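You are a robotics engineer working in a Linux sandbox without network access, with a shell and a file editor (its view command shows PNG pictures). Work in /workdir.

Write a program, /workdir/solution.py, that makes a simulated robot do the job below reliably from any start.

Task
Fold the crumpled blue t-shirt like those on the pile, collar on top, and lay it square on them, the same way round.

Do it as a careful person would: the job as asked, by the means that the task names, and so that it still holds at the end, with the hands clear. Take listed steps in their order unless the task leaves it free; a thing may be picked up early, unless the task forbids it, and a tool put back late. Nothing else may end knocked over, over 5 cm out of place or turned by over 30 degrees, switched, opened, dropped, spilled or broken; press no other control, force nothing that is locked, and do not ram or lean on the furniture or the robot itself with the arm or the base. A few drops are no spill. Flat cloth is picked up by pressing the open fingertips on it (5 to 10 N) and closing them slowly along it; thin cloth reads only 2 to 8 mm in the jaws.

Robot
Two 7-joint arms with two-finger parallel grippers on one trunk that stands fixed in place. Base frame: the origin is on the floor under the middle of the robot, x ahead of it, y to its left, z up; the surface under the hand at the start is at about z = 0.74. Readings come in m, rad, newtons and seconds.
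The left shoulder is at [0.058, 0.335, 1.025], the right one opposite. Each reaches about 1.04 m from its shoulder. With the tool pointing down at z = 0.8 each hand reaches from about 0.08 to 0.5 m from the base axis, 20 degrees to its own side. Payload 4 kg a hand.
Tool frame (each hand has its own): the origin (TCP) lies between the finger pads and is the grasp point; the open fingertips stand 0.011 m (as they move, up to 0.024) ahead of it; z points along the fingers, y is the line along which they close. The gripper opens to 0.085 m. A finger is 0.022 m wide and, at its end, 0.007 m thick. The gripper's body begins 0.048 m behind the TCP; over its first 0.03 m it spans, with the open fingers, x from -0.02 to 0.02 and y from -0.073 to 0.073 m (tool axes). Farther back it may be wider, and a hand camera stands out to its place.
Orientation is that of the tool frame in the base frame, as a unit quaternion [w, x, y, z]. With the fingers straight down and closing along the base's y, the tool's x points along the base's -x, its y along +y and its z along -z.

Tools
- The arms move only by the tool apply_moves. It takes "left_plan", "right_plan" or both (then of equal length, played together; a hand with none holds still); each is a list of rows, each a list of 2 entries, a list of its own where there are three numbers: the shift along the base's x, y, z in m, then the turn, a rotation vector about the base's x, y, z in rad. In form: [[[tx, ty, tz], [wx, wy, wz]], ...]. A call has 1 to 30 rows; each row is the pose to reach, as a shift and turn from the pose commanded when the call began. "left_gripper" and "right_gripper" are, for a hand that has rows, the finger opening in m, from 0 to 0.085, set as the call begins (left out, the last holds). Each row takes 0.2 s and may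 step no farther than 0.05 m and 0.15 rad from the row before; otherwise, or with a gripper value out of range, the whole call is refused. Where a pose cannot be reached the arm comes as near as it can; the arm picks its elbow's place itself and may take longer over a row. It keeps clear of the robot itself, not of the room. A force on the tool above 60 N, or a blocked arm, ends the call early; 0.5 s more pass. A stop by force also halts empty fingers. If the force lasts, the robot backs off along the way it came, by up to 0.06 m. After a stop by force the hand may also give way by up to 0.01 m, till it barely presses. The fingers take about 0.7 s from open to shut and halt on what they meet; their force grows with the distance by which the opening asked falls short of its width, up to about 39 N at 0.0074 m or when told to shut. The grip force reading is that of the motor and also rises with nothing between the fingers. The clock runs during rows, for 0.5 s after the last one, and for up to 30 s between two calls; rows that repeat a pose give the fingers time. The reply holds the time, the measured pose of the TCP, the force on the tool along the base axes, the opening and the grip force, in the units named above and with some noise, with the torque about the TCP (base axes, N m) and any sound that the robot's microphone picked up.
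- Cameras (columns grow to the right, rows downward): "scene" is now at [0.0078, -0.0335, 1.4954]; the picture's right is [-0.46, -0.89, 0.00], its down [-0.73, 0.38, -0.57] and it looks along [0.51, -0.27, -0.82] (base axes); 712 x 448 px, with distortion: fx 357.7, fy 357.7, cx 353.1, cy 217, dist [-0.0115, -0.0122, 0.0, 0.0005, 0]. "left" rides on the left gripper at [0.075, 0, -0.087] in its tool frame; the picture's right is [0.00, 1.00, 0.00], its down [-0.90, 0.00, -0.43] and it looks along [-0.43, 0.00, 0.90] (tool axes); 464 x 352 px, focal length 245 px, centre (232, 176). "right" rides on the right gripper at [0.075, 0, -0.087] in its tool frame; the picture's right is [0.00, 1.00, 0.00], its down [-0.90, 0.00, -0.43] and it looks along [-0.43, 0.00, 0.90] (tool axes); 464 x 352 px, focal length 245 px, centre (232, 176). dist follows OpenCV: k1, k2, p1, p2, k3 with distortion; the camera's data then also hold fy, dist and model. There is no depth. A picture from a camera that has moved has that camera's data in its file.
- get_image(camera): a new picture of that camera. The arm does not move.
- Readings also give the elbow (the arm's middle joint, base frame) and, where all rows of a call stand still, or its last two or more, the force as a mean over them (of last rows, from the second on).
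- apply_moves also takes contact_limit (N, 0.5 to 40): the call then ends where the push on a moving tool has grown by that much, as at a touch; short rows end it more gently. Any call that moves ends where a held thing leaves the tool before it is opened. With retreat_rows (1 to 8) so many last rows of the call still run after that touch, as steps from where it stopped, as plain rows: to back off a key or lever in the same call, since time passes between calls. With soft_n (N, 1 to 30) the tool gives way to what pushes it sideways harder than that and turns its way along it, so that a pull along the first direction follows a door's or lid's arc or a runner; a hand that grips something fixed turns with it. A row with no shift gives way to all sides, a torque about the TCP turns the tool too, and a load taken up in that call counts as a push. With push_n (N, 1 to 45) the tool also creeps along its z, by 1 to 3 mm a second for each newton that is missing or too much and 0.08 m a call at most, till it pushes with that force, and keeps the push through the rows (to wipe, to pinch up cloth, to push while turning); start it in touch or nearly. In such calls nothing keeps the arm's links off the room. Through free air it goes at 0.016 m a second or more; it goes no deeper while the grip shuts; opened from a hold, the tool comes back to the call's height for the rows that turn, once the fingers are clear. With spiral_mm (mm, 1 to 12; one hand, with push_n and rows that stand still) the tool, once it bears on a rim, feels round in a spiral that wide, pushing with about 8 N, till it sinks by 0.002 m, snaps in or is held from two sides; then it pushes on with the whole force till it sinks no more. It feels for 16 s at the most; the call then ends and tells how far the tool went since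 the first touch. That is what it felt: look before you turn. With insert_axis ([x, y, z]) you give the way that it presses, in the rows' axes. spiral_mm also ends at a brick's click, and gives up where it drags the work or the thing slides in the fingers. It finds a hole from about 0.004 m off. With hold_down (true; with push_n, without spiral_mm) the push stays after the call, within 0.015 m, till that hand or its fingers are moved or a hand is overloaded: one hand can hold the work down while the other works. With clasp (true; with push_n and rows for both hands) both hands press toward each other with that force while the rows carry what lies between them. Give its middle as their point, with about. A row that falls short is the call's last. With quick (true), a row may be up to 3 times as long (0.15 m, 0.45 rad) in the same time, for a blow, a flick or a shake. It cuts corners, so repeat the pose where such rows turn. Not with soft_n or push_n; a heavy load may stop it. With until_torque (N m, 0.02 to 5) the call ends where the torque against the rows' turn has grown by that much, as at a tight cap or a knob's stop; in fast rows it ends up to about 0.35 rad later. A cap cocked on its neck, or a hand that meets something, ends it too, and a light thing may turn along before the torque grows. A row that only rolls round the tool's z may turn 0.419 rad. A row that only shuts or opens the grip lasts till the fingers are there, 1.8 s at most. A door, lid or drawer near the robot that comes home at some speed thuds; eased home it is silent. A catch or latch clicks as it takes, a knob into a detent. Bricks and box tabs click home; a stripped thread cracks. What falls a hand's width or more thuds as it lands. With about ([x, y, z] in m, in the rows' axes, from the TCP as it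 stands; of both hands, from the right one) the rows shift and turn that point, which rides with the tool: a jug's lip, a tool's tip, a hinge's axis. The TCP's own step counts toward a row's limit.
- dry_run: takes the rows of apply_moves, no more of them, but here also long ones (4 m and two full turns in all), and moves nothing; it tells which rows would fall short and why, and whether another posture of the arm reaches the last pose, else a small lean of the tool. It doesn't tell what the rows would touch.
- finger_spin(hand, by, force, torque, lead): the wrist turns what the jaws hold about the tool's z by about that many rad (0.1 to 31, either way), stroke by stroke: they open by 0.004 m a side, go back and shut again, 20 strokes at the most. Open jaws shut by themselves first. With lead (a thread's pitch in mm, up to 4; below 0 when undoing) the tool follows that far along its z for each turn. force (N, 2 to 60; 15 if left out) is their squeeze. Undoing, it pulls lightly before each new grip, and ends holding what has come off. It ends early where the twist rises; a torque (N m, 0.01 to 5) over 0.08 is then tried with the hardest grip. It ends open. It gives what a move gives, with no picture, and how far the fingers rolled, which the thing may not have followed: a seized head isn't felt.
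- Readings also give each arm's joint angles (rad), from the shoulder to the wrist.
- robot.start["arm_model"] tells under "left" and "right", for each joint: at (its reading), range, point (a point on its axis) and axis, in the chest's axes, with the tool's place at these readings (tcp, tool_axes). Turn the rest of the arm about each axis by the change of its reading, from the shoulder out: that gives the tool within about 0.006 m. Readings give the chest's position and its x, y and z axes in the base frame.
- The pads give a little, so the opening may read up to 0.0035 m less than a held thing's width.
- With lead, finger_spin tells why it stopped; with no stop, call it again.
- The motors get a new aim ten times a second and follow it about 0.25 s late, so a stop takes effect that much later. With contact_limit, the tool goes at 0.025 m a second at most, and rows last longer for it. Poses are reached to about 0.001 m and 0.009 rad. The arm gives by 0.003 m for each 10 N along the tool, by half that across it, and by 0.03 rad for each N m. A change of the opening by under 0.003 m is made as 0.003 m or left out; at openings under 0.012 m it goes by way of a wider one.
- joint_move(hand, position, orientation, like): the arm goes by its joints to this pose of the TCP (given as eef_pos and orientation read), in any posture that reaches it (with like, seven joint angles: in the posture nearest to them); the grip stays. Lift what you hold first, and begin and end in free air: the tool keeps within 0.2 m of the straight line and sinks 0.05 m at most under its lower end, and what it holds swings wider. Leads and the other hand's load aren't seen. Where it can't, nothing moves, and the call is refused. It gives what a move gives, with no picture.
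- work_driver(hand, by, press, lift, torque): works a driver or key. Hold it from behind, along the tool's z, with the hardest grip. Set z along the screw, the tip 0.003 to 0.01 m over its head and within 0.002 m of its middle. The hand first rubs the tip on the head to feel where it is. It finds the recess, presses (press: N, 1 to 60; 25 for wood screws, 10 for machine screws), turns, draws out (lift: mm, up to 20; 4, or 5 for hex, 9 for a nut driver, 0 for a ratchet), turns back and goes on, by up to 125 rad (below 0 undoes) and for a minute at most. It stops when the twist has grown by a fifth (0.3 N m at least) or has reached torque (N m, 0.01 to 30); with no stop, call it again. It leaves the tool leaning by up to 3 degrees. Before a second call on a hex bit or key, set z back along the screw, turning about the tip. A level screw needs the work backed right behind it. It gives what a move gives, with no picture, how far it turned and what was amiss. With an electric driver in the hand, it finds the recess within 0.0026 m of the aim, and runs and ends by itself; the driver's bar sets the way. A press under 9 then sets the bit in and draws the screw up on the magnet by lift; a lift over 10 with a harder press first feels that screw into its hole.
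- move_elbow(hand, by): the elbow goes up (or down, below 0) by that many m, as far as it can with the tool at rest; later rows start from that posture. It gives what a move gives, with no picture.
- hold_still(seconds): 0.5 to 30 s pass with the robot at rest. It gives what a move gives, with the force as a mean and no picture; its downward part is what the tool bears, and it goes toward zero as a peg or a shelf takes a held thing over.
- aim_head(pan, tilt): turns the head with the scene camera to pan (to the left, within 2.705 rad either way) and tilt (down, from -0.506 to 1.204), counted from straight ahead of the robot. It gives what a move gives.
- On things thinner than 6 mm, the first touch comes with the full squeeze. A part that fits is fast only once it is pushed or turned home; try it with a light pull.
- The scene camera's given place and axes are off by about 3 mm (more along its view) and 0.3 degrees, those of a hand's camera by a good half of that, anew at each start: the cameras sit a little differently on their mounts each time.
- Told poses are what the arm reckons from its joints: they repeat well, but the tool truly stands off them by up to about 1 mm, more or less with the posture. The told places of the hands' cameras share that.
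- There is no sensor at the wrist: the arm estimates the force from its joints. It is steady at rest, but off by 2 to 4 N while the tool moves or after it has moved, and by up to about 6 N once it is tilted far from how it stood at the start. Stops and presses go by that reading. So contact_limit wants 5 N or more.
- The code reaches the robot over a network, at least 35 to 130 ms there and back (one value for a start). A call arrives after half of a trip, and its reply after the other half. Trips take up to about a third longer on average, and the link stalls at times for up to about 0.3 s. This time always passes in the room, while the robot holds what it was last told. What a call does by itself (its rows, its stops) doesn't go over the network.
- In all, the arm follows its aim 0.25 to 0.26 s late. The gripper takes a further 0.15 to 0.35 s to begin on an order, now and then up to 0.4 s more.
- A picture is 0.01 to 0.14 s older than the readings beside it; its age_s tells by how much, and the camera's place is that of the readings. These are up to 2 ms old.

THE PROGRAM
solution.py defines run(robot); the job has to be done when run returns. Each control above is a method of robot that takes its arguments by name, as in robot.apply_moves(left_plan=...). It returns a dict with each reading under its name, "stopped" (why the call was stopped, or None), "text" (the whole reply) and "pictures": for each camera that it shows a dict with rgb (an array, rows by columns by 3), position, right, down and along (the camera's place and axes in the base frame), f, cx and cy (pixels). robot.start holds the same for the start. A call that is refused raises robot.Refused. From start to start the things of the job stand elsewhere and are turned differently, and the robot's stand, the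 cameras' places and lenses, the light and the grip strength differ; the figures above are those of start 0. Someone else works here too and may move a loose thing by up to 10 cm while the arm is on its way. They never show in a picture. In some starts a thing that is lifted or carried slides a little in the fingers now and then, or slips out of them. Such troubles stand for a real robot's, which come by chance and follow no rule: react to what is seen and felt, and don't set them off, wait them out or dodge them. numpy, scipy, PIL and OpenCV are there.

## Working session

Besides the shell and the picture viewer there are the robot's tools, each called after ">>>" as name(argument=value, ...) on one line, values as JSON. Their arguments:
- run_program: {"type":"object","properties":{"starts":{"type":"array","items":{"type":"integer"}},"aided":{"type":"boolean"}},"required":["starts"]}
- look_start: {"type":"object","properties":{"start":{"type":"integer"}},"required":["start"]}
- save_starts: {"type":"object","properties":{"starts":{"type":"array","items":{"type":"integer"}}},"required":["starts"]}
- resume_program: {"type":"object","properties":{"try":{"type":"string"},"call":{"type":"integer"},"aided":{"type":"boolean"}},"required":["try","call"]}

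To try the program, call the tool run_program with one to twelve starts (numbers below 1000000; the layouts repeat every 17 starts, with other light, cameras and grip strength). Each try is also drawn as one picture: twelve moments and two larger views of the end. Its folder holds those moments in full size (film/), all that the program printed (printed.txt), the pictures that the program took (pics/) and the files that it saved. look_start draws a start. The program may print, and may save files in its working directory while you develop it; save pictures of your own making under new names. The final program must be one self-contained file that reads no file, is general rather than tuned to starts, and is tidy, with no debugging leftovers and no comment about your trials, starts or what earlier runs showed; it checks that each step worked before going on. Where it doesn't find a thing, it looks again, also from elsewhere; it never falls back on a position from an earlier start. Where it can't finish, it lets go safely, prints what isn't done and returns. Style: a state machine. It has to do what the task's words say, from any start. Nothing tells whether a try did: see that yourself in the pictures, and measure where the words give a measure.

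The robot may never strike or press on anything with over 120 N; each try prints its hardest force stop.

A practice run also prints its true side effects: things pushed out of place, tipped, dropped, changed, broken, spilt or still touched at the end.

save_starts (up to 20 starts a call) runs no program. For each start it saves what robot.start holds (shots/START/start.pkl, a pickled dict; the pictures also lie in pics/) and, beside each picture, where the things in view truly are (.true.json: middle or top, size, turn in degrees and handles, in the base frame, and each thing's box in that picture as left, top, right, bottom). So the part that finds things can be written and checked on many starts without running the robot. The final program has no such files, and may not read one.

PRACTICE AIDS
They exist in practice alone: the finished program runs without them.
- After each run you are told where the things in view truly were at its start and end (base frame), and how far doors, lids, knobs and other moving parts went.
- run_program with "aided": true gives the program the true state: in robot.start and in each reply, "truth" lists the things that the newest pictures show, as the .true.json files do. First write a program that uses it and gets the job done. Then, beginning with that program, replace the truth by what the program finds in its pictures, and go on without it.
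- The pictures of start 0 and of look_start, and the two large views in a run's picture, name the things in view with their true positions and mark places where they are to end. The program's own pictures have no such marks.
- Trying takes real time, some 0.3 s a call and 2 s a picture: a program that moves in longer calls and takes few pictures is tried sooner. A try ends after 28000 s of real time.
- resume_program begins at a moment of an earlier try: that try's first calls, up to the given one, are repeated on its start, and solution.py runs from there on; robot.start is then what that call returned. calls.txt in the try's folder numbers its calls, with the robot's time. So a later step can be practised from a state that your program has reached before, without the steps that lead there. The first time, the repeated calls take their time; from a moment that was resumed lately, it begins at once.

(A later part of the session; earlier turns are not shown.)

```bash
cd /workdir && wc -l src/*.py dev/*.py && cat src/1_head.py src/3_move.py
```

```text
   74 src/1_head.py
  254 src/2_see.py
  225 src/3_move.py
  146 src/4_bench.py
  207 src/5_unfold.py
  149 src/6_fold.py
   78 src/7_stack.py
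   11 dev/build.py
    9 dev/draw.py
   18 dev/e1.py
   20 dev/e2.py
  143 dev/e3.py
    7 dev/ed.py
   67 dev/hooks.py
   36 dev/kin.py
   59 dev/lib0.py
   87 dev/mock.py
   41 dev/mock0.py
    1 dev/mock_end.py
   10 dev/t1.py
    9 dev/t2.py
   46 dev/util.py
 1697 total
"""Fold the crumpled t-shirt like those on the pile and lay it square on them."""
from contextlib import suppress

import cv2
import numpy as np
from scipy.interpolate import interp1d
from scipy.ndimage import binary_fill_holes, label, map_coordinates
from scipy.optimize import least_squares
from scipy.spatial.transform import Rotation, Slerp

HANDS = ("left", "right")
SIDE = {"left": 1, "right": -1}
OTHER = {"left": "right", "right": "left"}
TABLE, TABLE_SIZE = 0.74, (0.70, 1.20)
rad = np.radians

# The flat shirt: (sideways from its middle line, up from its hem), in m.
HEM = np.array([0.235, 0.0])
ARMPIT = np.array([0.237, 0.405])
CUFF = np.array([0.290, 0.385])
TIP = np.array([0.367, 0.515])
SHOULDER = np.array([0.200, 0.625])
COLLAR = np.array([0.078, 0.686])
HALF_OUTLINE = np.array([HEM, ARMPIT, CUFF, TIP, SHOULDER, [0.095, 0.668], COLLAR, [0.03, 0.670]])
OUTLINE = np.vstack([HALF_OUTLINE, HALF_OUTLINE[::-1] * [-1, 1]])
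LENGTH = COLLAR[1]


def unit(v):
    return np.asarray(v, float) / max(np.linalg.norm(v), 1e-9)


def heading(v):
    return np.arctan2(v[1], v[0])


def direction(angle):
    return np.array([np.cos(angle), np.sin(angle)])


def wrap(angle, period=2 * np.pi):
    return (angle + period / 2) % period - period / 2


class Frame:
    """A place and a heading in a plane. Its own coordinates are (to the right, ahead)."""

    def __init__(self, origin, angle):
        self.origin, self.angle = np.array(origin, float), angle
        self.ahead = direction(angle)
        self.right = direction(angle - np.pi / 2)

    def out(self, points):
        return self.origin + np.asarray(points) @ np.array([self.right, self.ahead])

    def into(self, points):
        return (np.asarray(points) - self.origin) @ np.array([self.right, self.ahead]).T


class Box(Frame):
    """A rectangle about its middle; size is (width, length)."""

    def __init__(self, origin, angle, size):
        super().__init__(origin, angle)
        self.size = np.array(size, float)

    def corners(self, margin=0.0):
        return self.out(np.array([[-1, -1], [1, -1], [1, 1], [-1, 1]]) * (self.size / 2 + margin))

    def beyond(self, points):
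        """How far points lie outside the rectangle (below zero inside)."""
        return (np.abs(self.into(points)) - self.size / 2).max(axis=-1)


# ---------------------------------------------------------------- moving

TIP_AHEAD = 0.022                       # fingertips ahead of the TCP
HAND_LENGTH, FOREARM, UPPER_ARM = 0.332, 0.314, 0.421
UPRIGHT = Rotation.from_euler("x", np.pi)
LEANS = rad(np.arange(-45, 160, 0.5))
PARKED = [0, -0.15, 0, 1.35, 0, 1.0, 0]
GENTLE, BRISK = 0.2, 0.4                # m/s
WIDE, EMPTY = 0.085, 0.0004             # finger openings

# A pose is an array: the fingertips' place and their height over the table, the heading of the
# hand's camera side were it upright, the heading toward which the fingers lean, and that lean.
HEIGHT, YAW, BEARING, LEAN = 2, 3, 4, 5


class Setback(Exception):
    """A step went wrong."""


def attitude(yaw, bearing, lean):
    return Rotation.from_euler("ZYZ", [bearing, -lean, yaw - bearing]) * UPRIGHT


def swivel(joints):
    """How far the elbow has swung out of the upright plane through shoulder and wrist."""
    arm = joints[5] - joints[1]
    if np.linalg.norm(arm[:2]) < 0.2:
        return 0.0
    return np.arccos(np.clip(unit(np.cross(arm, joints[3] - joints[1])) @ unit(np.cross(arm, [0, 0, 1])), -1, 1))


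def shifted(pose, by=(0, 0), up=0.0):
    return pose + np.r_[by, up, 0, 0, 0]


class Arms:
    """Moves the hands by their fingertips and watches that they keep what they hold."""

    def __init__(self, robot):
        self.robot, self.start, self.now = robot, robot.start, robot.start
        self.shoulder = {hand: self.joints(hand)[0][1] for hand in HANDS}
        self.pose = {}
        self.holding = set()
        self.wall = -np.inf

    def call(self, control, **arguments):
        self.now = getattr(self.robot, control)(**arguments)
        return self.now

    def picture(self, camera):
        return self.call("get_image", camera=camera)["pictures"][camera]

    def rotation(self, hand):
        return Rotation.from_quat(np.roll(self.now[hand + "_orientation"], -1))

    def on_hand(self, hand, points):
        return self.now[hand + "_eef_pos"] + self.rotation(hand).apply(points)

    def tips(self, hand):
        return self.on_hand(hand, [0, 0, TIP_AHEAD]) - [0, 0, TABLE]

    def joints(self, hand, angles=None):
        """The places and axes of an arm's joints, and the place and rotation of its tool."""
        model = self.start["arm_model"][hand]
        angles = self.now[hand + "_joint angles"] if angles is None else angles
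        turn, shift = Rotation.from_matrix(np.transpose(self.start["chest axes"])), self.start["chest position"]
        places, axes = [], []
        for point, axis, change in zip(model["point"], model["axis"], np.subtract(angles, model["at"])):
            places.append(turn.apply(point) + shift)
            axes.append(turn.apply(unit(axis)))
            turn = turn * Rotation.from_rotvec(unit(axis) * change)
            shift = places[-1] - turn.apply(point)
        tool = Rotation.from_matrix(np.transpose(model["tool_axes"]))
        return np.array(places), np.array(axes), turn.apply(model["tcp"]) + shift, turn * tool

    def silhouette(self, camera):
        """The pixels that the arms may hide."""
        mask = np.zeros(camera["rgb"].shape[:2], np.uint8)
        for hand in HANDS:
            joints = self.joints(hand)[0]
            palm, *lens = self.on_hand(hand, [[0, 0, -0.085], [0.075, -0.03, -0.11], [0.075, 0.03, -0.11]])
            limbs = [(joints[1], joints[3], 0.065), (joints[3], joints[5], 0.06)]
            if np.linalg.norm(camera["position"] - palm) > 0.1:
                limbs += [(joints[5], palm, 0.052), (*lens, 0.035)]
            for side in (-1, 1):
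                gap = self.now[hand + "_width"] / 2
                root, knuckle, pad, tip = self.on_hand(hand, np.array(
                    [[0, 0.025, -0.07], [0, gap + 0.015, -0.04], [0, gap + 0.01, -0.03], [0, gap + 0.007, 0.019 - gap / 4]])
                    * [1, side, 1])
                limbs += [(root, knuckle, 0.024), (pad, tip, 0.014)]
            for a, b, radius in limbs:
                for centre in np.linspace(a, b, 12):
                    draw_ball(mask, camera, centre, radius)
        return mask > 0

    def outward(self, hand, place):
        return heading(place[:2] - self.shoulder[hand][:2])

    def at(self, hand, place, height, yaw=None, bearing=None, lean=0.0):
        bearing = self.outward(hand, place) if bearing is None else bearing
        return np.r_[place, height, bearing if yaw is None else yaw, bearing, lean]

    def lean(self, hand, pose):
        """The lean nearest to the one asked at which the arm is neither overstretched nor cramped."""
        tips = pose[:3] + [0, 0, TABLE] - self.shoulder[hand]
        fingers = np.c_[np.outer(np.sin(LEANS), direction(pose[BEARING])), -np.cos(LEANS)]
        wrist = tips - HAND_LENGTH * fingers
        reach = np.linalg.norm(wrist, axis=1)
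        out = wrist / reach[:, None]
        up = [0, 0, 1] - out * out[:, 2:]
        up /= np.linalg.norm(up, axis=1, keepdims=True) + 1e-9
        bend = np.arccos(np.clip((reach ** 2 + FOREARM ** 2 - UPPER_ARM ** 2) / (2 * reach * FOREARM), -1, 1))
        forearm = out * np.cos(bend)[:, None] - up * np.sin(bend)[:, None]
        longest = max(np.interp(pose[HEIGHT], [0.1, 0.35], [0.70, 0.65]), reach.min() + 0.012)
        shortest = np.clip(np.linalg.norm(tips + [0, 0, HAND_LENGTH]), 0.29, 0.38)
        strain = (np.maximum(reach - longest, 0) + np.maximum(shortest - reach, 0)
                  + 0.3 * np.maximum(np.cos(1.85) - (forearm * fingers).sum(1), 0))
        return LEANS[np.argmin(100 * strain + np.abs(LEANS - pose[LEAN]))]

    def turned(self, hand, pose):
        return attitude(pose[YAW], pose[BEARING], self.lean(hand, pose))

    def standing(self, hand, pose, opening):
        """The pose raised so that its height is that of the fingertips' lowest corner."""
        slope = np.abs(self.turned(hand, pose).as_matrix()[2])
        return shifted(pose, up=0.011 * slope[0] + (opening / 2 + 0.007) * slope[1])

    def astride(self, hand, height, place, ridge, lean=0.0):
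        """A pose with the fingertips level on either side of a line, as near to that heading as the reach allows."""
        outward = self.outward(hand, place)
        off = wrap(ridge - outward / 2, np.pi) - outward / 2
        pose = self.at(hand, place, height, yaw=outward + off, lean=lean)
        if abs(self.lean(hand, pose)) > rad(1):
            for share in np.linspace(1, 0, 21):
                pose = self.at(hand, place, height, bearing=outward + share * off, lean=lean)
                wrist = place - self.turned(hand, pose).apply([0, 0, HAND_LENGTH])[:2] - self.shoulder[hand][:2]
                if abs(self.lean(hand, pose)) < rad(30) and np.linalg.norm(wrist) < 0.705:
                    break
        return pose

    def park(self, hands=HANDS):
        for hand in hands:
            place, turn = self.joints(hand, PARKED)[2:]
            if np.abs(np.subtract(self.now[hand + "_joint angles"], PARKED)).max() > 0.3:
                self.call("joint_move", hand=hand, position=place.tolist(),
                          orientation=np.roll(turn.as_quat(), 1).tolist(), like=PARKED)
            self.pose[hand] = np.r_[self.tips(hand), 0, 0, np.arccos(-turn.as_matrix()[2, 2])]

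    def move(self, paths, speed=GENTLE, opening=None):
        """Take the hands together through their lists of poses; the opening is for those that are empty."""
        legs = max(map(len, paths.values()))
        times = np.linspace(0, legs, 10 * legs + 1)
        effort, tracks = np.full(10 * legs, 1e-6), {}
        for hand, path in paths.items():
            stops = [np.r_[self.tips(hand), self.pose[hand][YAW:]]] + path + path[-1:] * (legs - len(path))
            poses = interp1d(range(legs + 1), stops, axis=0)(times)
            turns = Rotation.concatenate([self.rotation(hand)] + [self.turned(hand, pose) for pose in poses[1:]])
            places = poses[:, :3] + [0, 0, TABLE] - turns.apply([0, 0, TIP_AHEAD])
            effort = np.maximum.reduce([effort, np.linalg.norm(np.diff(places, axis=0), axis=1),
                                        0.3 * (turns[1:] * turns[:-1].inv()).magnitude()])
            tracks[hand], self.pose[hand] = (places, turns), path[-1]
        progress = np.r_[0, np.cumsum(effort)]
        rows = np.linspace(0, progress[-1], int(np.ceil(progress[-1] / (0.2 * speed))) + 1)[1:]
        self.play({hand: (interp1d(progress, places, axis=0)(rows), Slerp(progress, turns)(rows))
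                   for hand, (places, turns) in tracks.items()}, speed > GENTLE, opening)
        if any(np.linalg.norm(self.tips(hand) - self.pose[hand][:3]) > 0.04 for hand in paths):
            raise Setback("a hand fell short of its aim")

    def play(self, tracks, quick, opening):
        """Run the rows, pausing wherever an elbow would swing out to raise it again."""
        done, count = 0, len(next(iter(tracks.values()))[0])
        while done < count:
            end = min(count, done + 30)
            for hand, (places, turns) in tracks.items():
                if self.tidy_rows(hand, places[done:end], turns[done:end]) < end - done:
                    self.raise_elbow(hand)
                    end = min(end, done + max(3, self.tidy_rows(hand, places[done:end], turns[done:end])))
            part, done = slice(done, end), end
            plans = {"quick": True} if quick else {}
            for hand, (places, turns) in tracks.items():
                shift, turn = places[part] - self.now[hand + "_eef_pos"], turns[part] * self.rotation(hand).inv()
                plans[hand + "_plan"] = np.stack([shift, turn.as_rotvec()], 1).tolist()
                if opening is not None and hand not in self.holding:
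                    plans[hand + "_gripper"] = opening
            stopped = self.call("apply_moves", **plans)["stopped"]
            if self.lost() or stopped:
                raise Setback(stopped or "the cloth slipped out of the fingers")

    def tidy_rows(self, hand, places, turns):
        """For how many rows the elbow stays up and off the wall if the joints move as little as they can."""
        angles = np.array(self.now[hand + "_joint angles"])
        for row, (place, turn) in enumerate(zip(places, turns)):
            for _ in range(3):
                joints, axes, tool, attitude_now = self.joints(hand, angles)
                effect = np.r_[np.cross(axes, tool - joints).T, 0.3 * axes.T]
                error = np.r_[place - tool, 0.3 * (turn * attitude_now.inv()).as_rotvec()]
                angles = angles + effect.T @ np.linalg.solve(effect @ effect.T + 4e-4 * np.eye(6), error)
            if swivel(joints) > rad(12 if joints[3, 1] < self.wall + 0.12 else 35) or abs(angles[2]) > 1.2:
                return row
        return len(places)

    def raise_elbow(self, hand):
        """Raise the elbow, unless the upper arm is so upright that this would wind up the shoulder."""
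        if swivel(self.joints(hand)[0]) > rad(8) and abs(self.now[hand + "_joint angles"][1]) > 0.35:
            log('   swivel', hand, np.degrees(swivel(self.joints(hand)[0])))  #dbg
            with suppress(self.robot.Refused):
                self.call("move_elbow", hand=hand, by=0.15)
            log('   swivel', hand, np.degrees(swivel(self.joints(hand)[0])), self.now[hand + "_joint angles"])  #dbg

    def grip(self, hands, opening, rows=1, **options):
        for hand in hands:
            options.update({hand + "_plan": np.zeros((rows, 2, 3)).tolist(), hand + "_gripper": opening})
        self.call("apply_moves", **options)
        self.holding = self.holding - set(hands) if opening else self.holding | set(hands)

    def lost(self):
        """The hands that should hold cloth but have shut on nothing."""
        empty = {hand for hand in self.holding if self.now[hand + "_width"] < EMPTY}
        self.holding -= empty
        return empty

    def push(self, hand):
        return -self.rotation(hand).apply([0, 0, 1]) @ self.now[hand + "_force"]
```

```bash
cd /workdir && cat src/5_unfold.py src/6_fold.py src/7_stack.py
```

```text
# ---------------------------------------------------------------- the job

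def draped(length, tautness=0.035):
    """How far ahead of and above the line where cloth leaves the table a hand holds this length of it."""
    return tautness * np.arcsinh(length / tautness), np.hypot(length, tautness) - tautness


class Job:
    """A state machine: each state looks, checks what the one before achieved, acts and returns the next."""

    def __init__(self, robot):
        self.arms = Arms(robot)
        self.bench = Bench(self.arms)
        self.hem_hand = self.sleeve_hand = None
        self.way = 0            # the sign of y toward which the collar points while the shirt is folded
        self.regrasps = 0
        self.held = {}          # where on the flat shirt each hand holds it
        self.cleanly_held = False
        self.shirt = None

    # ------------------------------------------------------------ handling

    def pinch(self, spots, seen, level=0.002, opening=0.05):
        """Pinch up flat cloth; spots gives each hand its place and the heading of the ridge to raise there."""
        arms = self.arms
        poses = {hand: arms.standing(hand, arms.astride(hand, level, *spot), opening) for hand, spot in spots.items()}
        arms.move({hand: [shifted(pose, up=0.08)] for hand, pose in poses.items()}, BRISK, opening)
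        snap(*spots)  #dbg
        if seen and seen.differs(self.bench.look()):
            raise LookAgain("the shirt has moved")
        force = float(np.clip(7 + np.mean([arms.push(hand) for hand in spots]), 4, 11))
        arms.move({hand: [pose] for hand, pose in poses.items()})
        arms.grip(spots, opening, rows=2, push_n=force)
        arms.grip(spots, 0, push_n=force)
        snap(*spots)  #dbg
        if arms.lost():
            raise LookAgain("the fingers caught no cloth")

    def let_go(self, hands=HANDS, away=(0, 0), opening=0.04):
        """Open, stroke away level so that the edge falls that way, and rise."""
        arms = self.arms
        arms.grip(hands, opening)
        snap('scene', *hands)  #dbg
        arms.move({hand: [shifted(arms.pose[hand], away), shifted(arms.pose[hand], away, up=0.12)] for hand in hands})

    def beside(self, hand, aside, height):
        """The hand pointing at the hanging cloth from its own side."""
        place = self.bench.hanging_place() + [0, SIDE[hand] * aside]
        return self.arms.at(hand, place, height, yaw=0.0, bearing=-SIDE[hand] * rad(80), lean=rad(40))

    def aloft(self, hand, place, height):
        across = abs(place[1] - self.arms.shoulder[hand][1])
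        return self.arms.at(hand, place, height, bearing=-SIDE[hand] * rad(np.interp(across, [0.35, 0.55], [75, 50])),
                            lean=rad(30))

    def under(self, hand, place, height):
        """The hand with its camera below, clear of cloth that hangs into the fingers."""
        return self.arms.at(hand, place, height, yaw=SIDE[hand] * rad(100), bearing=-SIDE[hand] * rad(80), lean=rad(55))

    def waiting(self, hand):
        return self.under(hand, self.bench.hanging_place() + [-0.04, SIDE[hand] * 0.16], 0.13)

    def hoist(self, holder, first, height):
        """Draw the cloth straight up off the table, which keeps it from swinging, and bring the other hand under it."""
        taker, place = OTHER[holder], self.bench.hanging_place()
        self.arms.move({holder: [first, self.aloft(holder, place, 0.45), self.aloft(holder, place, height)],
                        taker: [self.beside(taker, 0.22, 0.33), self.beside(taker, 0.22, 0.3), self.waiting(taker)]},
                       BRISK, opening=WIDE)

    # ------------------------------------------------------------ states: shaking out

    def survey(self):
        self.arms.park()
        self.bench.survey()
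        self.way = min((1, -1), key=lambda way: abs(self.hem_line(way)))
        self.sleeve_hand, self.hem_hand = HANDS[::self.way]
        return self.pick_up

    def hem_line(self, way):
        right, left = self.bench.free_span()
        return max(right + 0.05, left - LENGTH - 0.025) if way > 0 else left - 0.035

    def pick_up(self):
        """Lift the shirt by a sleeve if one lies open, else by its middle."""
        arms, view = self.arms, self.bench.look()
        sleeve = self.open_sleeve(view, rad(np.arange(0, 360, 8)))
        if sleeve:
            hand, height, self.regrasps = self.sleeve_hand, 0.94, 1
            self.pinch({hand: sleeve[0]}, view)
        else:
            inner = cv2.distanceTransform(view.cloth.astype(np.uint8), cv2.DIST_L2, 5)
            place = view.points(inner == inner.max())[0]
            place[0] = np.clip(place[0] - 0.02, self.bench.near + 0.03, self.bench.far - 0.1)
            hand = self.hem_hand if SIDE[self.hem_hand] * place[1] > -0.5 else self.sleeve_hand
            height, self.regrasps = 0.7, 0
            if view.area(view.cloth) > 0.09 or not self.pluck(hand, place, view):
                self.pinch({hand: (place, arms.outward(hand, place))}, None, level=0.012, opening=0.06)
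        arms.move({hand: [shifted(arms.pose[hand], up=0.15), self.beside(hand, 0.03, 0.35)]}, BRISK)
        self.hoist(hand, arms.pose[hand], height)
        return self.take_lowest

    def pluck(self, hand, place, seen):
        """Take hold of the top of a heap."""
        arms = self.arms
        arms.move({hand: [arms.at(hand, place, 0.18)]}, BRISK, WIDE)
        if seen.differs(self.bench.look()):
            raise LookAgain("the shirt has moved")
        arms.move({hand: [arms.at(hand, place, 0.04)]})
        arms.grip([hand], 0)
        return not arms.lost()

    def open_sleeve(self, view, angles):
        """The spot at which to pinch a sleeve that lies flat, and the shirt that fits it; or None."""
        shirt = find_shirt(view, angles)
        show('sleeve', view, [shirt]); log('sleeve fit', shirt, shirt.agreement(view.edge()))  #dbg
        for side in sorted(([1, 1], [-1, 1]), key=lambda side: shirt.out(TIP * side)[0]):
            tip, edge = shirt.out(TIP * side), view.edge()
            corner = find_corner(view, tip, side[0] * shirt.right)
            if corner is None:
                continue
            log('   tip off', corner - tip, shirt.agreement(edge[np.linalg.norm(edge - tip, axis=1) < 0.12]))  #dbg
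            if shirt.agreement(edge) > 0.55 and np.linalg.norm(corner - tip) < 0.035 and self.on_table(corner):
                return (corner - side[0] * 0.035 * shirt.right, heading(shirt.right)), shirt
        return None

    def on_table(self, place):
        bench = self.bench
        return bench.near - 0.015 < place[0] < min(bench.far - 0.08, 0.9) and bench.right < place[1] < bench.left + 0.005

    def take_lowest(self):
        """The lowest point of a hanging shirt is a corner, and from a corner it is the opposite one."""
        arms, bench = self.arms, self.bench
        (holder,), place = arms.holding, bench.hanging_place()
        taker = OTHER[holder]
        for bite in (0.018, 0.018, 0.028, 0.04):
            self.set_hanging_height(holder, place)
            tip = find_lowest([bench.without_pile(*bench.picture(name)) for name in ("scene", taker)], place)
            log('LOWEST', tip, 'holder', arms.tips(holder))  #dbg
            if tip is None:
                arms.move({holder: [shifted(arms.pose[holder], up=-0.03)]})
                continue
            inward = direction(self.waiting(taker)[BEARING])
            grasp = self.under(taker, tip[:2] + 0.018 * inward, tip[2] + bite)
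            below = shifted(grasp, up=max(-0.045, 0.11 - grasp[HEIGHT]))
            arms.move({taker: [shifted(below, -0.09 * inward), below, grasp]})
            arms.grip([taker], 0)
            snap('scene', taker)  #dbg
            if not arms.lost():
                break
            arms.move({taker: [shifted(grasp, -0.09 * inward), self.waiting(taker)]}, opening=WIDE)
        if len(arms.holding) < 2:
            raise Setback("could not take the lowest corner")
        self.regrasps += 1
        length = np.linalg.norm(arms.tips(holder) - arms.tips(taker))
        log('LENGTH', length, self.regrasps)  #dbg
        if self.regrasps > 1 and length > 0.85 * np.linalg.norm(TIP + HEM):
            return self.spread
        if self.regrasps > 5:
            raise Setback("the shirt does not come undone")
        aside = min(0.15, 0.35 * length)
        arms.move({holder: [shifted(arms.pose[holder], up=-0.06), self.beside(holder, aside, 0.35)],
                   taker: [self.under(taker, place + [0, SIDE[taker] * aside], 0.25), self.beside(taker, aside, 0.4)]},
                  BRISK)
        arms.grip([holder], WIDE)
        self.hoist(taker, arms.pose[taker], 0.92)
        return self.take_lowest

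    def set_hanging_height(self, holder, place):
        for _ in range(4):
            lowest = self.bench.lowest_height(place)
            change = -0.25 if lowest is None else 0.175 - lowest
            if abs(change) < 0.035:
                return
            height = np.clip(self.arms.pose[holder][HEIGHT] + change, 0.38, 1.03)
            self.arms.move({holder: [self.aloft(holder, place, height)]})
        if lowest is None:
            raise Setback("nothing hangs from the hand")

    def spread(self):
        """Held by a hem corner and the opposite sleeve, the shirt lays its other sleeve flat; take that one."""
        arms, bench = self.arms, self.bench
        span = np.linalg.norm(arms.tips("left") - arms.tips("right")) - 0.035
        middle, x = np.mean(bench.free_span()), max(bench.near, 0.32)
        upper = max(HANDS, key=lambda hand: arms.tips(hand)[2])

        def across(hand, x, height, share=1.0):
            return arms.at(hand, np.array([x, middle + SIDE[hand] * share * span / 2]), height)

        halfway = {hand: across(hand, 0.54, 0.8 if hand == upper else 0.5, 0.7) for hand in HANDS}
        halfway[OTHER[upper]][YAW:LEAN] = 0, SIDE[upper] * rad(45)
        arms.move({hand: [halfway[hand], across(hand, 0.48, 0.62)] for hand in HANDS}, BRISK)
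        snap('scene')  #dbg
        arms.move({hand: [across(hand, x, 0.56), across(hand, x + 0.17, 0.41), across(hand, x + 0.46, 0.12, 0.95)]
                   for hand in HANDS}, 0.3)
        view = bench.look(up_to=Frame([x + 0.34, 0], 0))
        sleeve = self.open_sleeve(view, rad(np.r_[110:170:6, -110:-170:-6]))
        if sleeve is None or np.sign(sleeve[1].ahead[1]) != self.way:
            arms.move({hand: [across(hand, x + 0.48, 0.06, 0.85)] for hand in HANDS})
            self.let_go()
            arms.park()
            return self.pick_up
        self.let_go([self.sleeve_hand])
        self.pinch({self.sleeve_hand: sleeve[0]}, None)
        self.held = {self.hem_hand: HEM + [-0.03, 0.03], self.sleeve_hand: TIP + [-0.035, 0]}
        self.cleanly_held = False
        return self.lay_out

    # ------------------------------------------------------------ states: folding

    def raise_flap(self, starts, crease):
        """The first half of a fold: up to over the crease, a frame that heads the way the flap goes."""
        paths = {}
        for hand, start in starts.items():
            reach = -crease.into(start)[1]
            paths[hand] = [self.carried(hand, start + ahead * crease.ahead, up)
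                           for ahead, up in ((0.008, 0.025), (0.75 * reach, 0.75 * reach + 0.015),
                                             (reach, 0.75 * reach + 0.02))]
        self.arms.move(paths)

    def lower_flap(self, starts, crease, level, stroke):
        """The second half: down a slope, so that the cloth is neither dragged nor left slack."""
        paths = {}
        for hand, start in starts.items():
            reach = -crease.into(start)[1]
            end = start + 2 * reach * crease.ahead
            paths[hand] = [self.carried(hand, end - short * crease.ahead, level + up)
                           for short, up in ((0.7 * reach, 0.7 * reach + 0.005), (0.02, 0.02), (0, 0))]
        self.arms.move(paths)
        snap('scene', *starts)  #dbg
        self.let_go(list(starts), stroke * crease.ahead, opening=0.03)
        self.arms.park()

    def carried(self, hand, place, height, turn=0.0):
        """A pose that keeps the held cloth headed as it is."""
        arms = self.arms
        pose = arms.at(hand, place, height, yaw=arms.pose[hand][YAW] + turn, lean=arms.pose[hand][LEAN])
        return arms.standing(hand, pose, 0.03)

    def lay_out(self):
        """Hang the shirt by one side, lay it away from the robot and fold the held side back over it."""
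        arms, bench, far = self.arms, self.bench, np.array([self.way, 1])
        half, crease_x = bench.pile.size[0] / 2, max(0.81, bench.near + 0.52)
        plan = Shirt([crease_x - half, self.hem_line(self.way)], self.way * np.pi / 2)
        tip_x, lift, lay = plan.origin[0] - TIP[0], {}, {}
        for hand, point in self.held.items():
            x, y = plan.out(point * far)
            y += self.way * V['stretch'] * (hand == self.sleeve_hand)  #dbg
            yaw = arms.pose[hand][YAW] if self.cleanly_held else 0.0
            top = x - tip_x + 0.05
            lift[hand] = [arms.at(hand, (arms.tips(hand)[:2] + [0.6, y]) / 2, 0.25, yaw),
                          arms.at(hand, np.array([0.5, y]), top - 0.12, yaw),
                          arms.at(hand, np.array([max(tip_x - 0.04, 0.30), y]), top, yaw)]
            lay[hand] = []
            for touching in np.linspace(tip_x + 0.05, crease_x - 0.09, 4):
                ahead, up = draped(x - touching)
                lay[hand].append(arms.at(hand, np.array([touching + ahead, y]), up, yaw))
        arms.move(lift, 0.3)
        arms.call("hold_still", seconds=0.5)
        snap('scene')  #dbg
        arms.move(lay)
        view = bench.look(up_to=Frame([crease_x - 0.13, 0], 0))
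        self.shirt = find_shirt(view, plan.angle + rad([-8, 0, 8]))
        show('midlay', view, [self.shirt]); log('MIDLAY', plan, self.shirt, self.shirt.agreement(view.edge()), 'print', view.area(view.printed()))  #dbg
        if np.abs(self.shirt.out(OUTLINE) - plan.out(OUTLINE)).max() > 0.1:
            self.shirt = plan
        crease = Frame(self.shirt.out([self.way * half, 0]), self.shirt.angle + self.way * np.pi / 2)
        self.lower_flap({hand: self.shirt.out(point * far) for hand, point in self.held.items()}, crease, 0.012, 0.0)
        return self.take_near_side

    def take_near_side(self):
        """Pinch the near corners: to fold them in if the shirt lies well and face down, else to turn it over."""
        view, half = self.bench.look(), self.bench.pile.size[0] / 2
        shirt = find_shirt(view, self.shirt.angle + rad(np.arange(-24, 25, 8)), (*sorted([self.way * half, -self.way]), -1))
        near = -self.way * shirt.right
        hem, tip = shirt.out(np.array([HEM, TIP]) * [-self.way, 1])
        corners = [find_corner(view, hem, near - shirt.ahead), find_corner(view, tip, near)]
        show('side', view, [shirt], [c for c in corners if c is not None])  #dbg
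        if shirt.agreement(view.edge()) < 0.7 or any(c is None or not self.on_table(c) for c in corners):
            raise Setback("the shirt does not lie open")
        flaw = np.abs(shirt.depth(view.edge())).max()
        crease_off = np.abs(shirt.folds[:2]).min() - half
        face_up = view.area(view.printed()) > 0.0003
        log('SIDE', shirt, 'flaw', flaw, 'crease off', crease_off, 'print', view.area(view.printed()), 'clean', self.cleanly_held, shirt.into(corners))  #dbg
        spots = {self.hem_hand: (corners[0] - 0.014 * near + 0.032 * shirt.ahead, heading(near)),
                 self.sleeve_hand: (corners[1] - 0.032 * near - 0.006 * shirt.ahead, heading(near))}
        if V['hem'] == 1: spots[self.hem_hand] = (corners[0] - 0.022 * near + 0.022 * shirt.ahead, heading(near - shirt.ahead))  #dbg
        if V['hem'] == 2: spots[self.hem_hand] = (corners[0] - 0.026 * near + 0.016 * shirt.ahead, heading(shirt.ahead))  #dbg
        self.pinch(spots, view, opening=V['opening'])
        self.shirt = shirt
        good = not face_up and flaw < 0.03 and abs(crease_off) < 0.02
        self.lays = getattr(self, 'lays', 0) + 1; good = good or (not face_up and self.lays > 2 and flaw < 0.07); self.lays > 4 and not good and stop()  #dbg
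        if good:
            return self.fold_near_side
        self.held = {hand: np.abs(shirt.into(spots[hand][0] + flat - corner))
                     for hand, flat, corner in zip(spots, (hem, tip), corners)}
        self.cleanly_held = True
        return self.lay_out

    def fold_near_side(self):
        arms, shirt, width = self.arms, self.shirt, self.bench.pile.size[0]
        far = np.abs(shirt.folds[:2]).min()
        near = (width / 2 + width - far) / 2
        pull = np.array([0.80 - shirt.out([self.way * far, 0])[0], 0])
        if pull[0] < -0.02:
            arms.move({hand: [shifted(arms.pose[hand], up=0.015),
                              self.carried(hand, arms.pose[hand][:2] + pull, 0.015)] for hand in HANDS})
            shirt.origin += pull
            snap('scene')  #dbg
        starts = {hand: arms.pose[hand][:2] for hand in HANDS}
        crease = Frame(shirt.out([-self.way * near, 0]), shirt.angle - self.way * np.pi / 2)
        self.raise_flap(starts, crease)
        snap('scene')  #dbg
        self.lower_flap(starts, crease, 0.014, V['stroke'])
        self.shirt = shirt.folded(*sorted([self.way * far, -self.way * near]))
        return self.fold_hem

    def inspect(self, height, what):
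        """Find the partly folded shirt again and make sure that it has the shape it should."""
        view = self.bench.look(height)
        shirt = find_shirt(view, self.shirt.angle + rad(np.arange(-24, 25, 8)), self.shirt.folds)
        depth = shirt.depth(view.edge())
        show(what, view, [shirt]); log('INSPECT', what, self.shirt, '->', shirt, 'out', -depth.min(), 'in', depth.max(), 'size', shirt.box().size)  #dbg
        if np.abs(depth).max() > 0.08:
            stop()  #dbg
            raise Setback(f"the {what} is not neat")
        self.shirt = shirt
        return view

    def fold_hem(self):
        arms, bench = self.arms, self.bench
        view = self.inspect(0.006, "strip")
        shirt = self.shirt
        sides = dict(zip(HANDS[::-1], shirt.folds[:2] + [0.04, -0.04]))
        ridges = {self.hem_hand: (self.way * rad(V['ridge']), rad(28)), self.sleeve_hand: (-self.way * rad(60), 0)}
        self.pinch({hand: (shirt.out([u, 0.022]), *ridges[hand]) for hand, u in sides.items()}, view, 0.006, V['opening'])
        lower = LENGTH - bench.pile.size[1] - 0.015
        right, left = bench.free_span()
        crease_y = np.clip(-self.way * 0.06, right + 0.07, left - 0.07)
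        pull = -max(self.way * (shirt.out([0, lower])[1] - crease_y), 0) * shirt.ahead
        if np.linalg.norm(pull) > 0.04:
            lifted = {hand: arms.pose[hand][:2] + 0.03 * shirt.ahead for hand in HANDS}
            arms.move({hand: [self.carried(hand, place, 0.09), self.carried(hand, place + pull, 0.09)]
                       for hand, place in lifted.items()})
            shirt.origin += pull
        reach = lower - 0.022
        arms.move({hand: [self.carried(hand, shirt.out([u, lower - short * reach]), 0.75 * reach + 0.02)
                          for short in (0.25, 0)] for hand, u in sides.items()})
        view = bench.look(0.006, up_to=Frame(shirt.out([0, lower + 0.15]), shirt.angle + np.pi))
        show('midhem', view, [shirt]); log('MIDHEM', shirt, shirt.fitted(view.edge()))  #dbg
        seen = shirt.fitted(view.edge())
        shirt.origin += np.clip(seen.out([0, LENGTH]) - shirt.out([0, LENGTH]), -0.04, 0.04)
        self.lower_flap({hand: shirt.out([u, 0.022]) for hand, u in sides.items()},
                        Frame(shirt.out([0, lower]), shirt.angle), 0.022, V['stroke'])
        self.shirt = shirt.folded(*shirt.folds[:2], lower)
        return self.turn_over

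    # ------------------------------------------------------------ states: stacking

    def turn_over(self):
        """Lift the packet by its folded edge and lay it, face up, toward the robot."""
        arms, bench = self.arms, self.bench
        view = self.inspect(0.012, "packet")
        packet, pile = self.shirt.box(), bench.pile
        width, length = packet.size
        bite = V['bite']
        across = {"right": 0.0} if V['hands'] == 1 else {"left": width / 2 - 0.035, "right": 0.035 - width / 2}
        self.pinch({hand: (packet.out([u, bite - length / 2]), heading(packet.right), rad(28) * (hand == self.hem_hand and len(across) == 2)) for hand, u in across.items()},
                   view, 0.012, 0.06)
        goal, level = pile, bench.pile_height
        if V['hands'] == 2 and np.linalg.norm(pile.out([-0.1, 0.2]) - arms.shoulder["left"][:2]) > 0.97:
            goal, level = Box([min(pile.origin[0], 0.66), pile.origin[1] + 0.36], pile.angle, pile.size), 0.0
        turn = wrap(goal.angle - packet.angle + np.pi)
        hanging = length - bite
        middle = packet.out([0, 0.05])
        near = -goal.size[1] / 2 + bite
        start = goal.out([0, near + hanging + 0.02])
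        paths = {hand: [self.carried(hand, packet.out([u, bite - length / 2 + 0.01]), 0.04),
                        self.carried(hand, packet.out([u, 0.05]), 0.27)] for hand, u in across.items()}
        for share in np.linspace(0, 1, 5):
            frame = Frame(middle + share * (start - middle), packet.angle + share * turn)
            for hand, u in across.items():
                paths[hand].append(self.carried(hand, frame.out([u, 0]), hanging + 0.08, share * turn))
        arms.move(paths)
        arms.call("hold_still", seconds=0.5)
        snap('scene', 'left')  #dbg
        paths = {hand: [self.carried(hand, goal.out([-u, near + hanging + 0.02]), level + hanging + 0.01)]
                 for hand, u in across.items()}
        for rest in np.linspace(hanging - 0.04, 0, 6):
            ahead, up = draped(rest, 0.05)
            for hand, u in across.items():
                paths[hand].append(self.carried(hand, goal.out([-u, near + rest - ahead]), level + 0.012 + up))
        arms.move(paths)
        snap('scene', *across)  #dbg
        self.let_go(list(across), -V['stroke'] * goal.ahead, 0.06)
        arms.park()
        return self.check

    def check(self):
        snap('scene'); self.bench.from_above('right', self.bench.pile); self.arms.park()  #dbg
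        return None

    def withdraw(self):
        """Put down what is held, over the table's free part, and clear the hands."""
        arms = self.arms
        high = [hand for hand in arms.holding if arms.tips(hand)[2] > 0.15]
        if high:
            place = np.array([self.bench.near + 0.25, np.mean(self.bench.free_span())])
            arms.move({hand: [arms.at(hand, place + [0, SIDE[hand] * 0.09], height, lean=rad(25))
                              for height in (max(arms.tips(hand)[2], 0.45), 0.14)] for hand in arms.holding}, 0.3)
        arms.grip(HANDS, 0.06)
        low = [hand for hand in HANDS if arms.tips(hand)[2] < 0.2]
        if low:
            arms.move({hand: [np.r_[arms.tips(hand) + [0, 0, 0.12], arms.pose[hand][YAW:]]] for hand in low})
        arms.park()


def run(robot):
    job = Job(robot)
    state = job.survey
    state = resume(job, state)  #dbg
    for _ in range(80):
        checkpoint(job, state)  #dbg
        try:
            state = state()
        except LookAgain as reason:
            print(f"{state.__name__}: {reason}")
            job.withdraw()
        except (Setback, robot.Refused) as reason:
            print(f"{state.__name__}: {reason}")
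            log('SETBACK', reason); snap('scene'); setback()  #dbg
            job.withdraw()
            state = job.pick_up if job.way else job.survey
        if state is None:
            return
```

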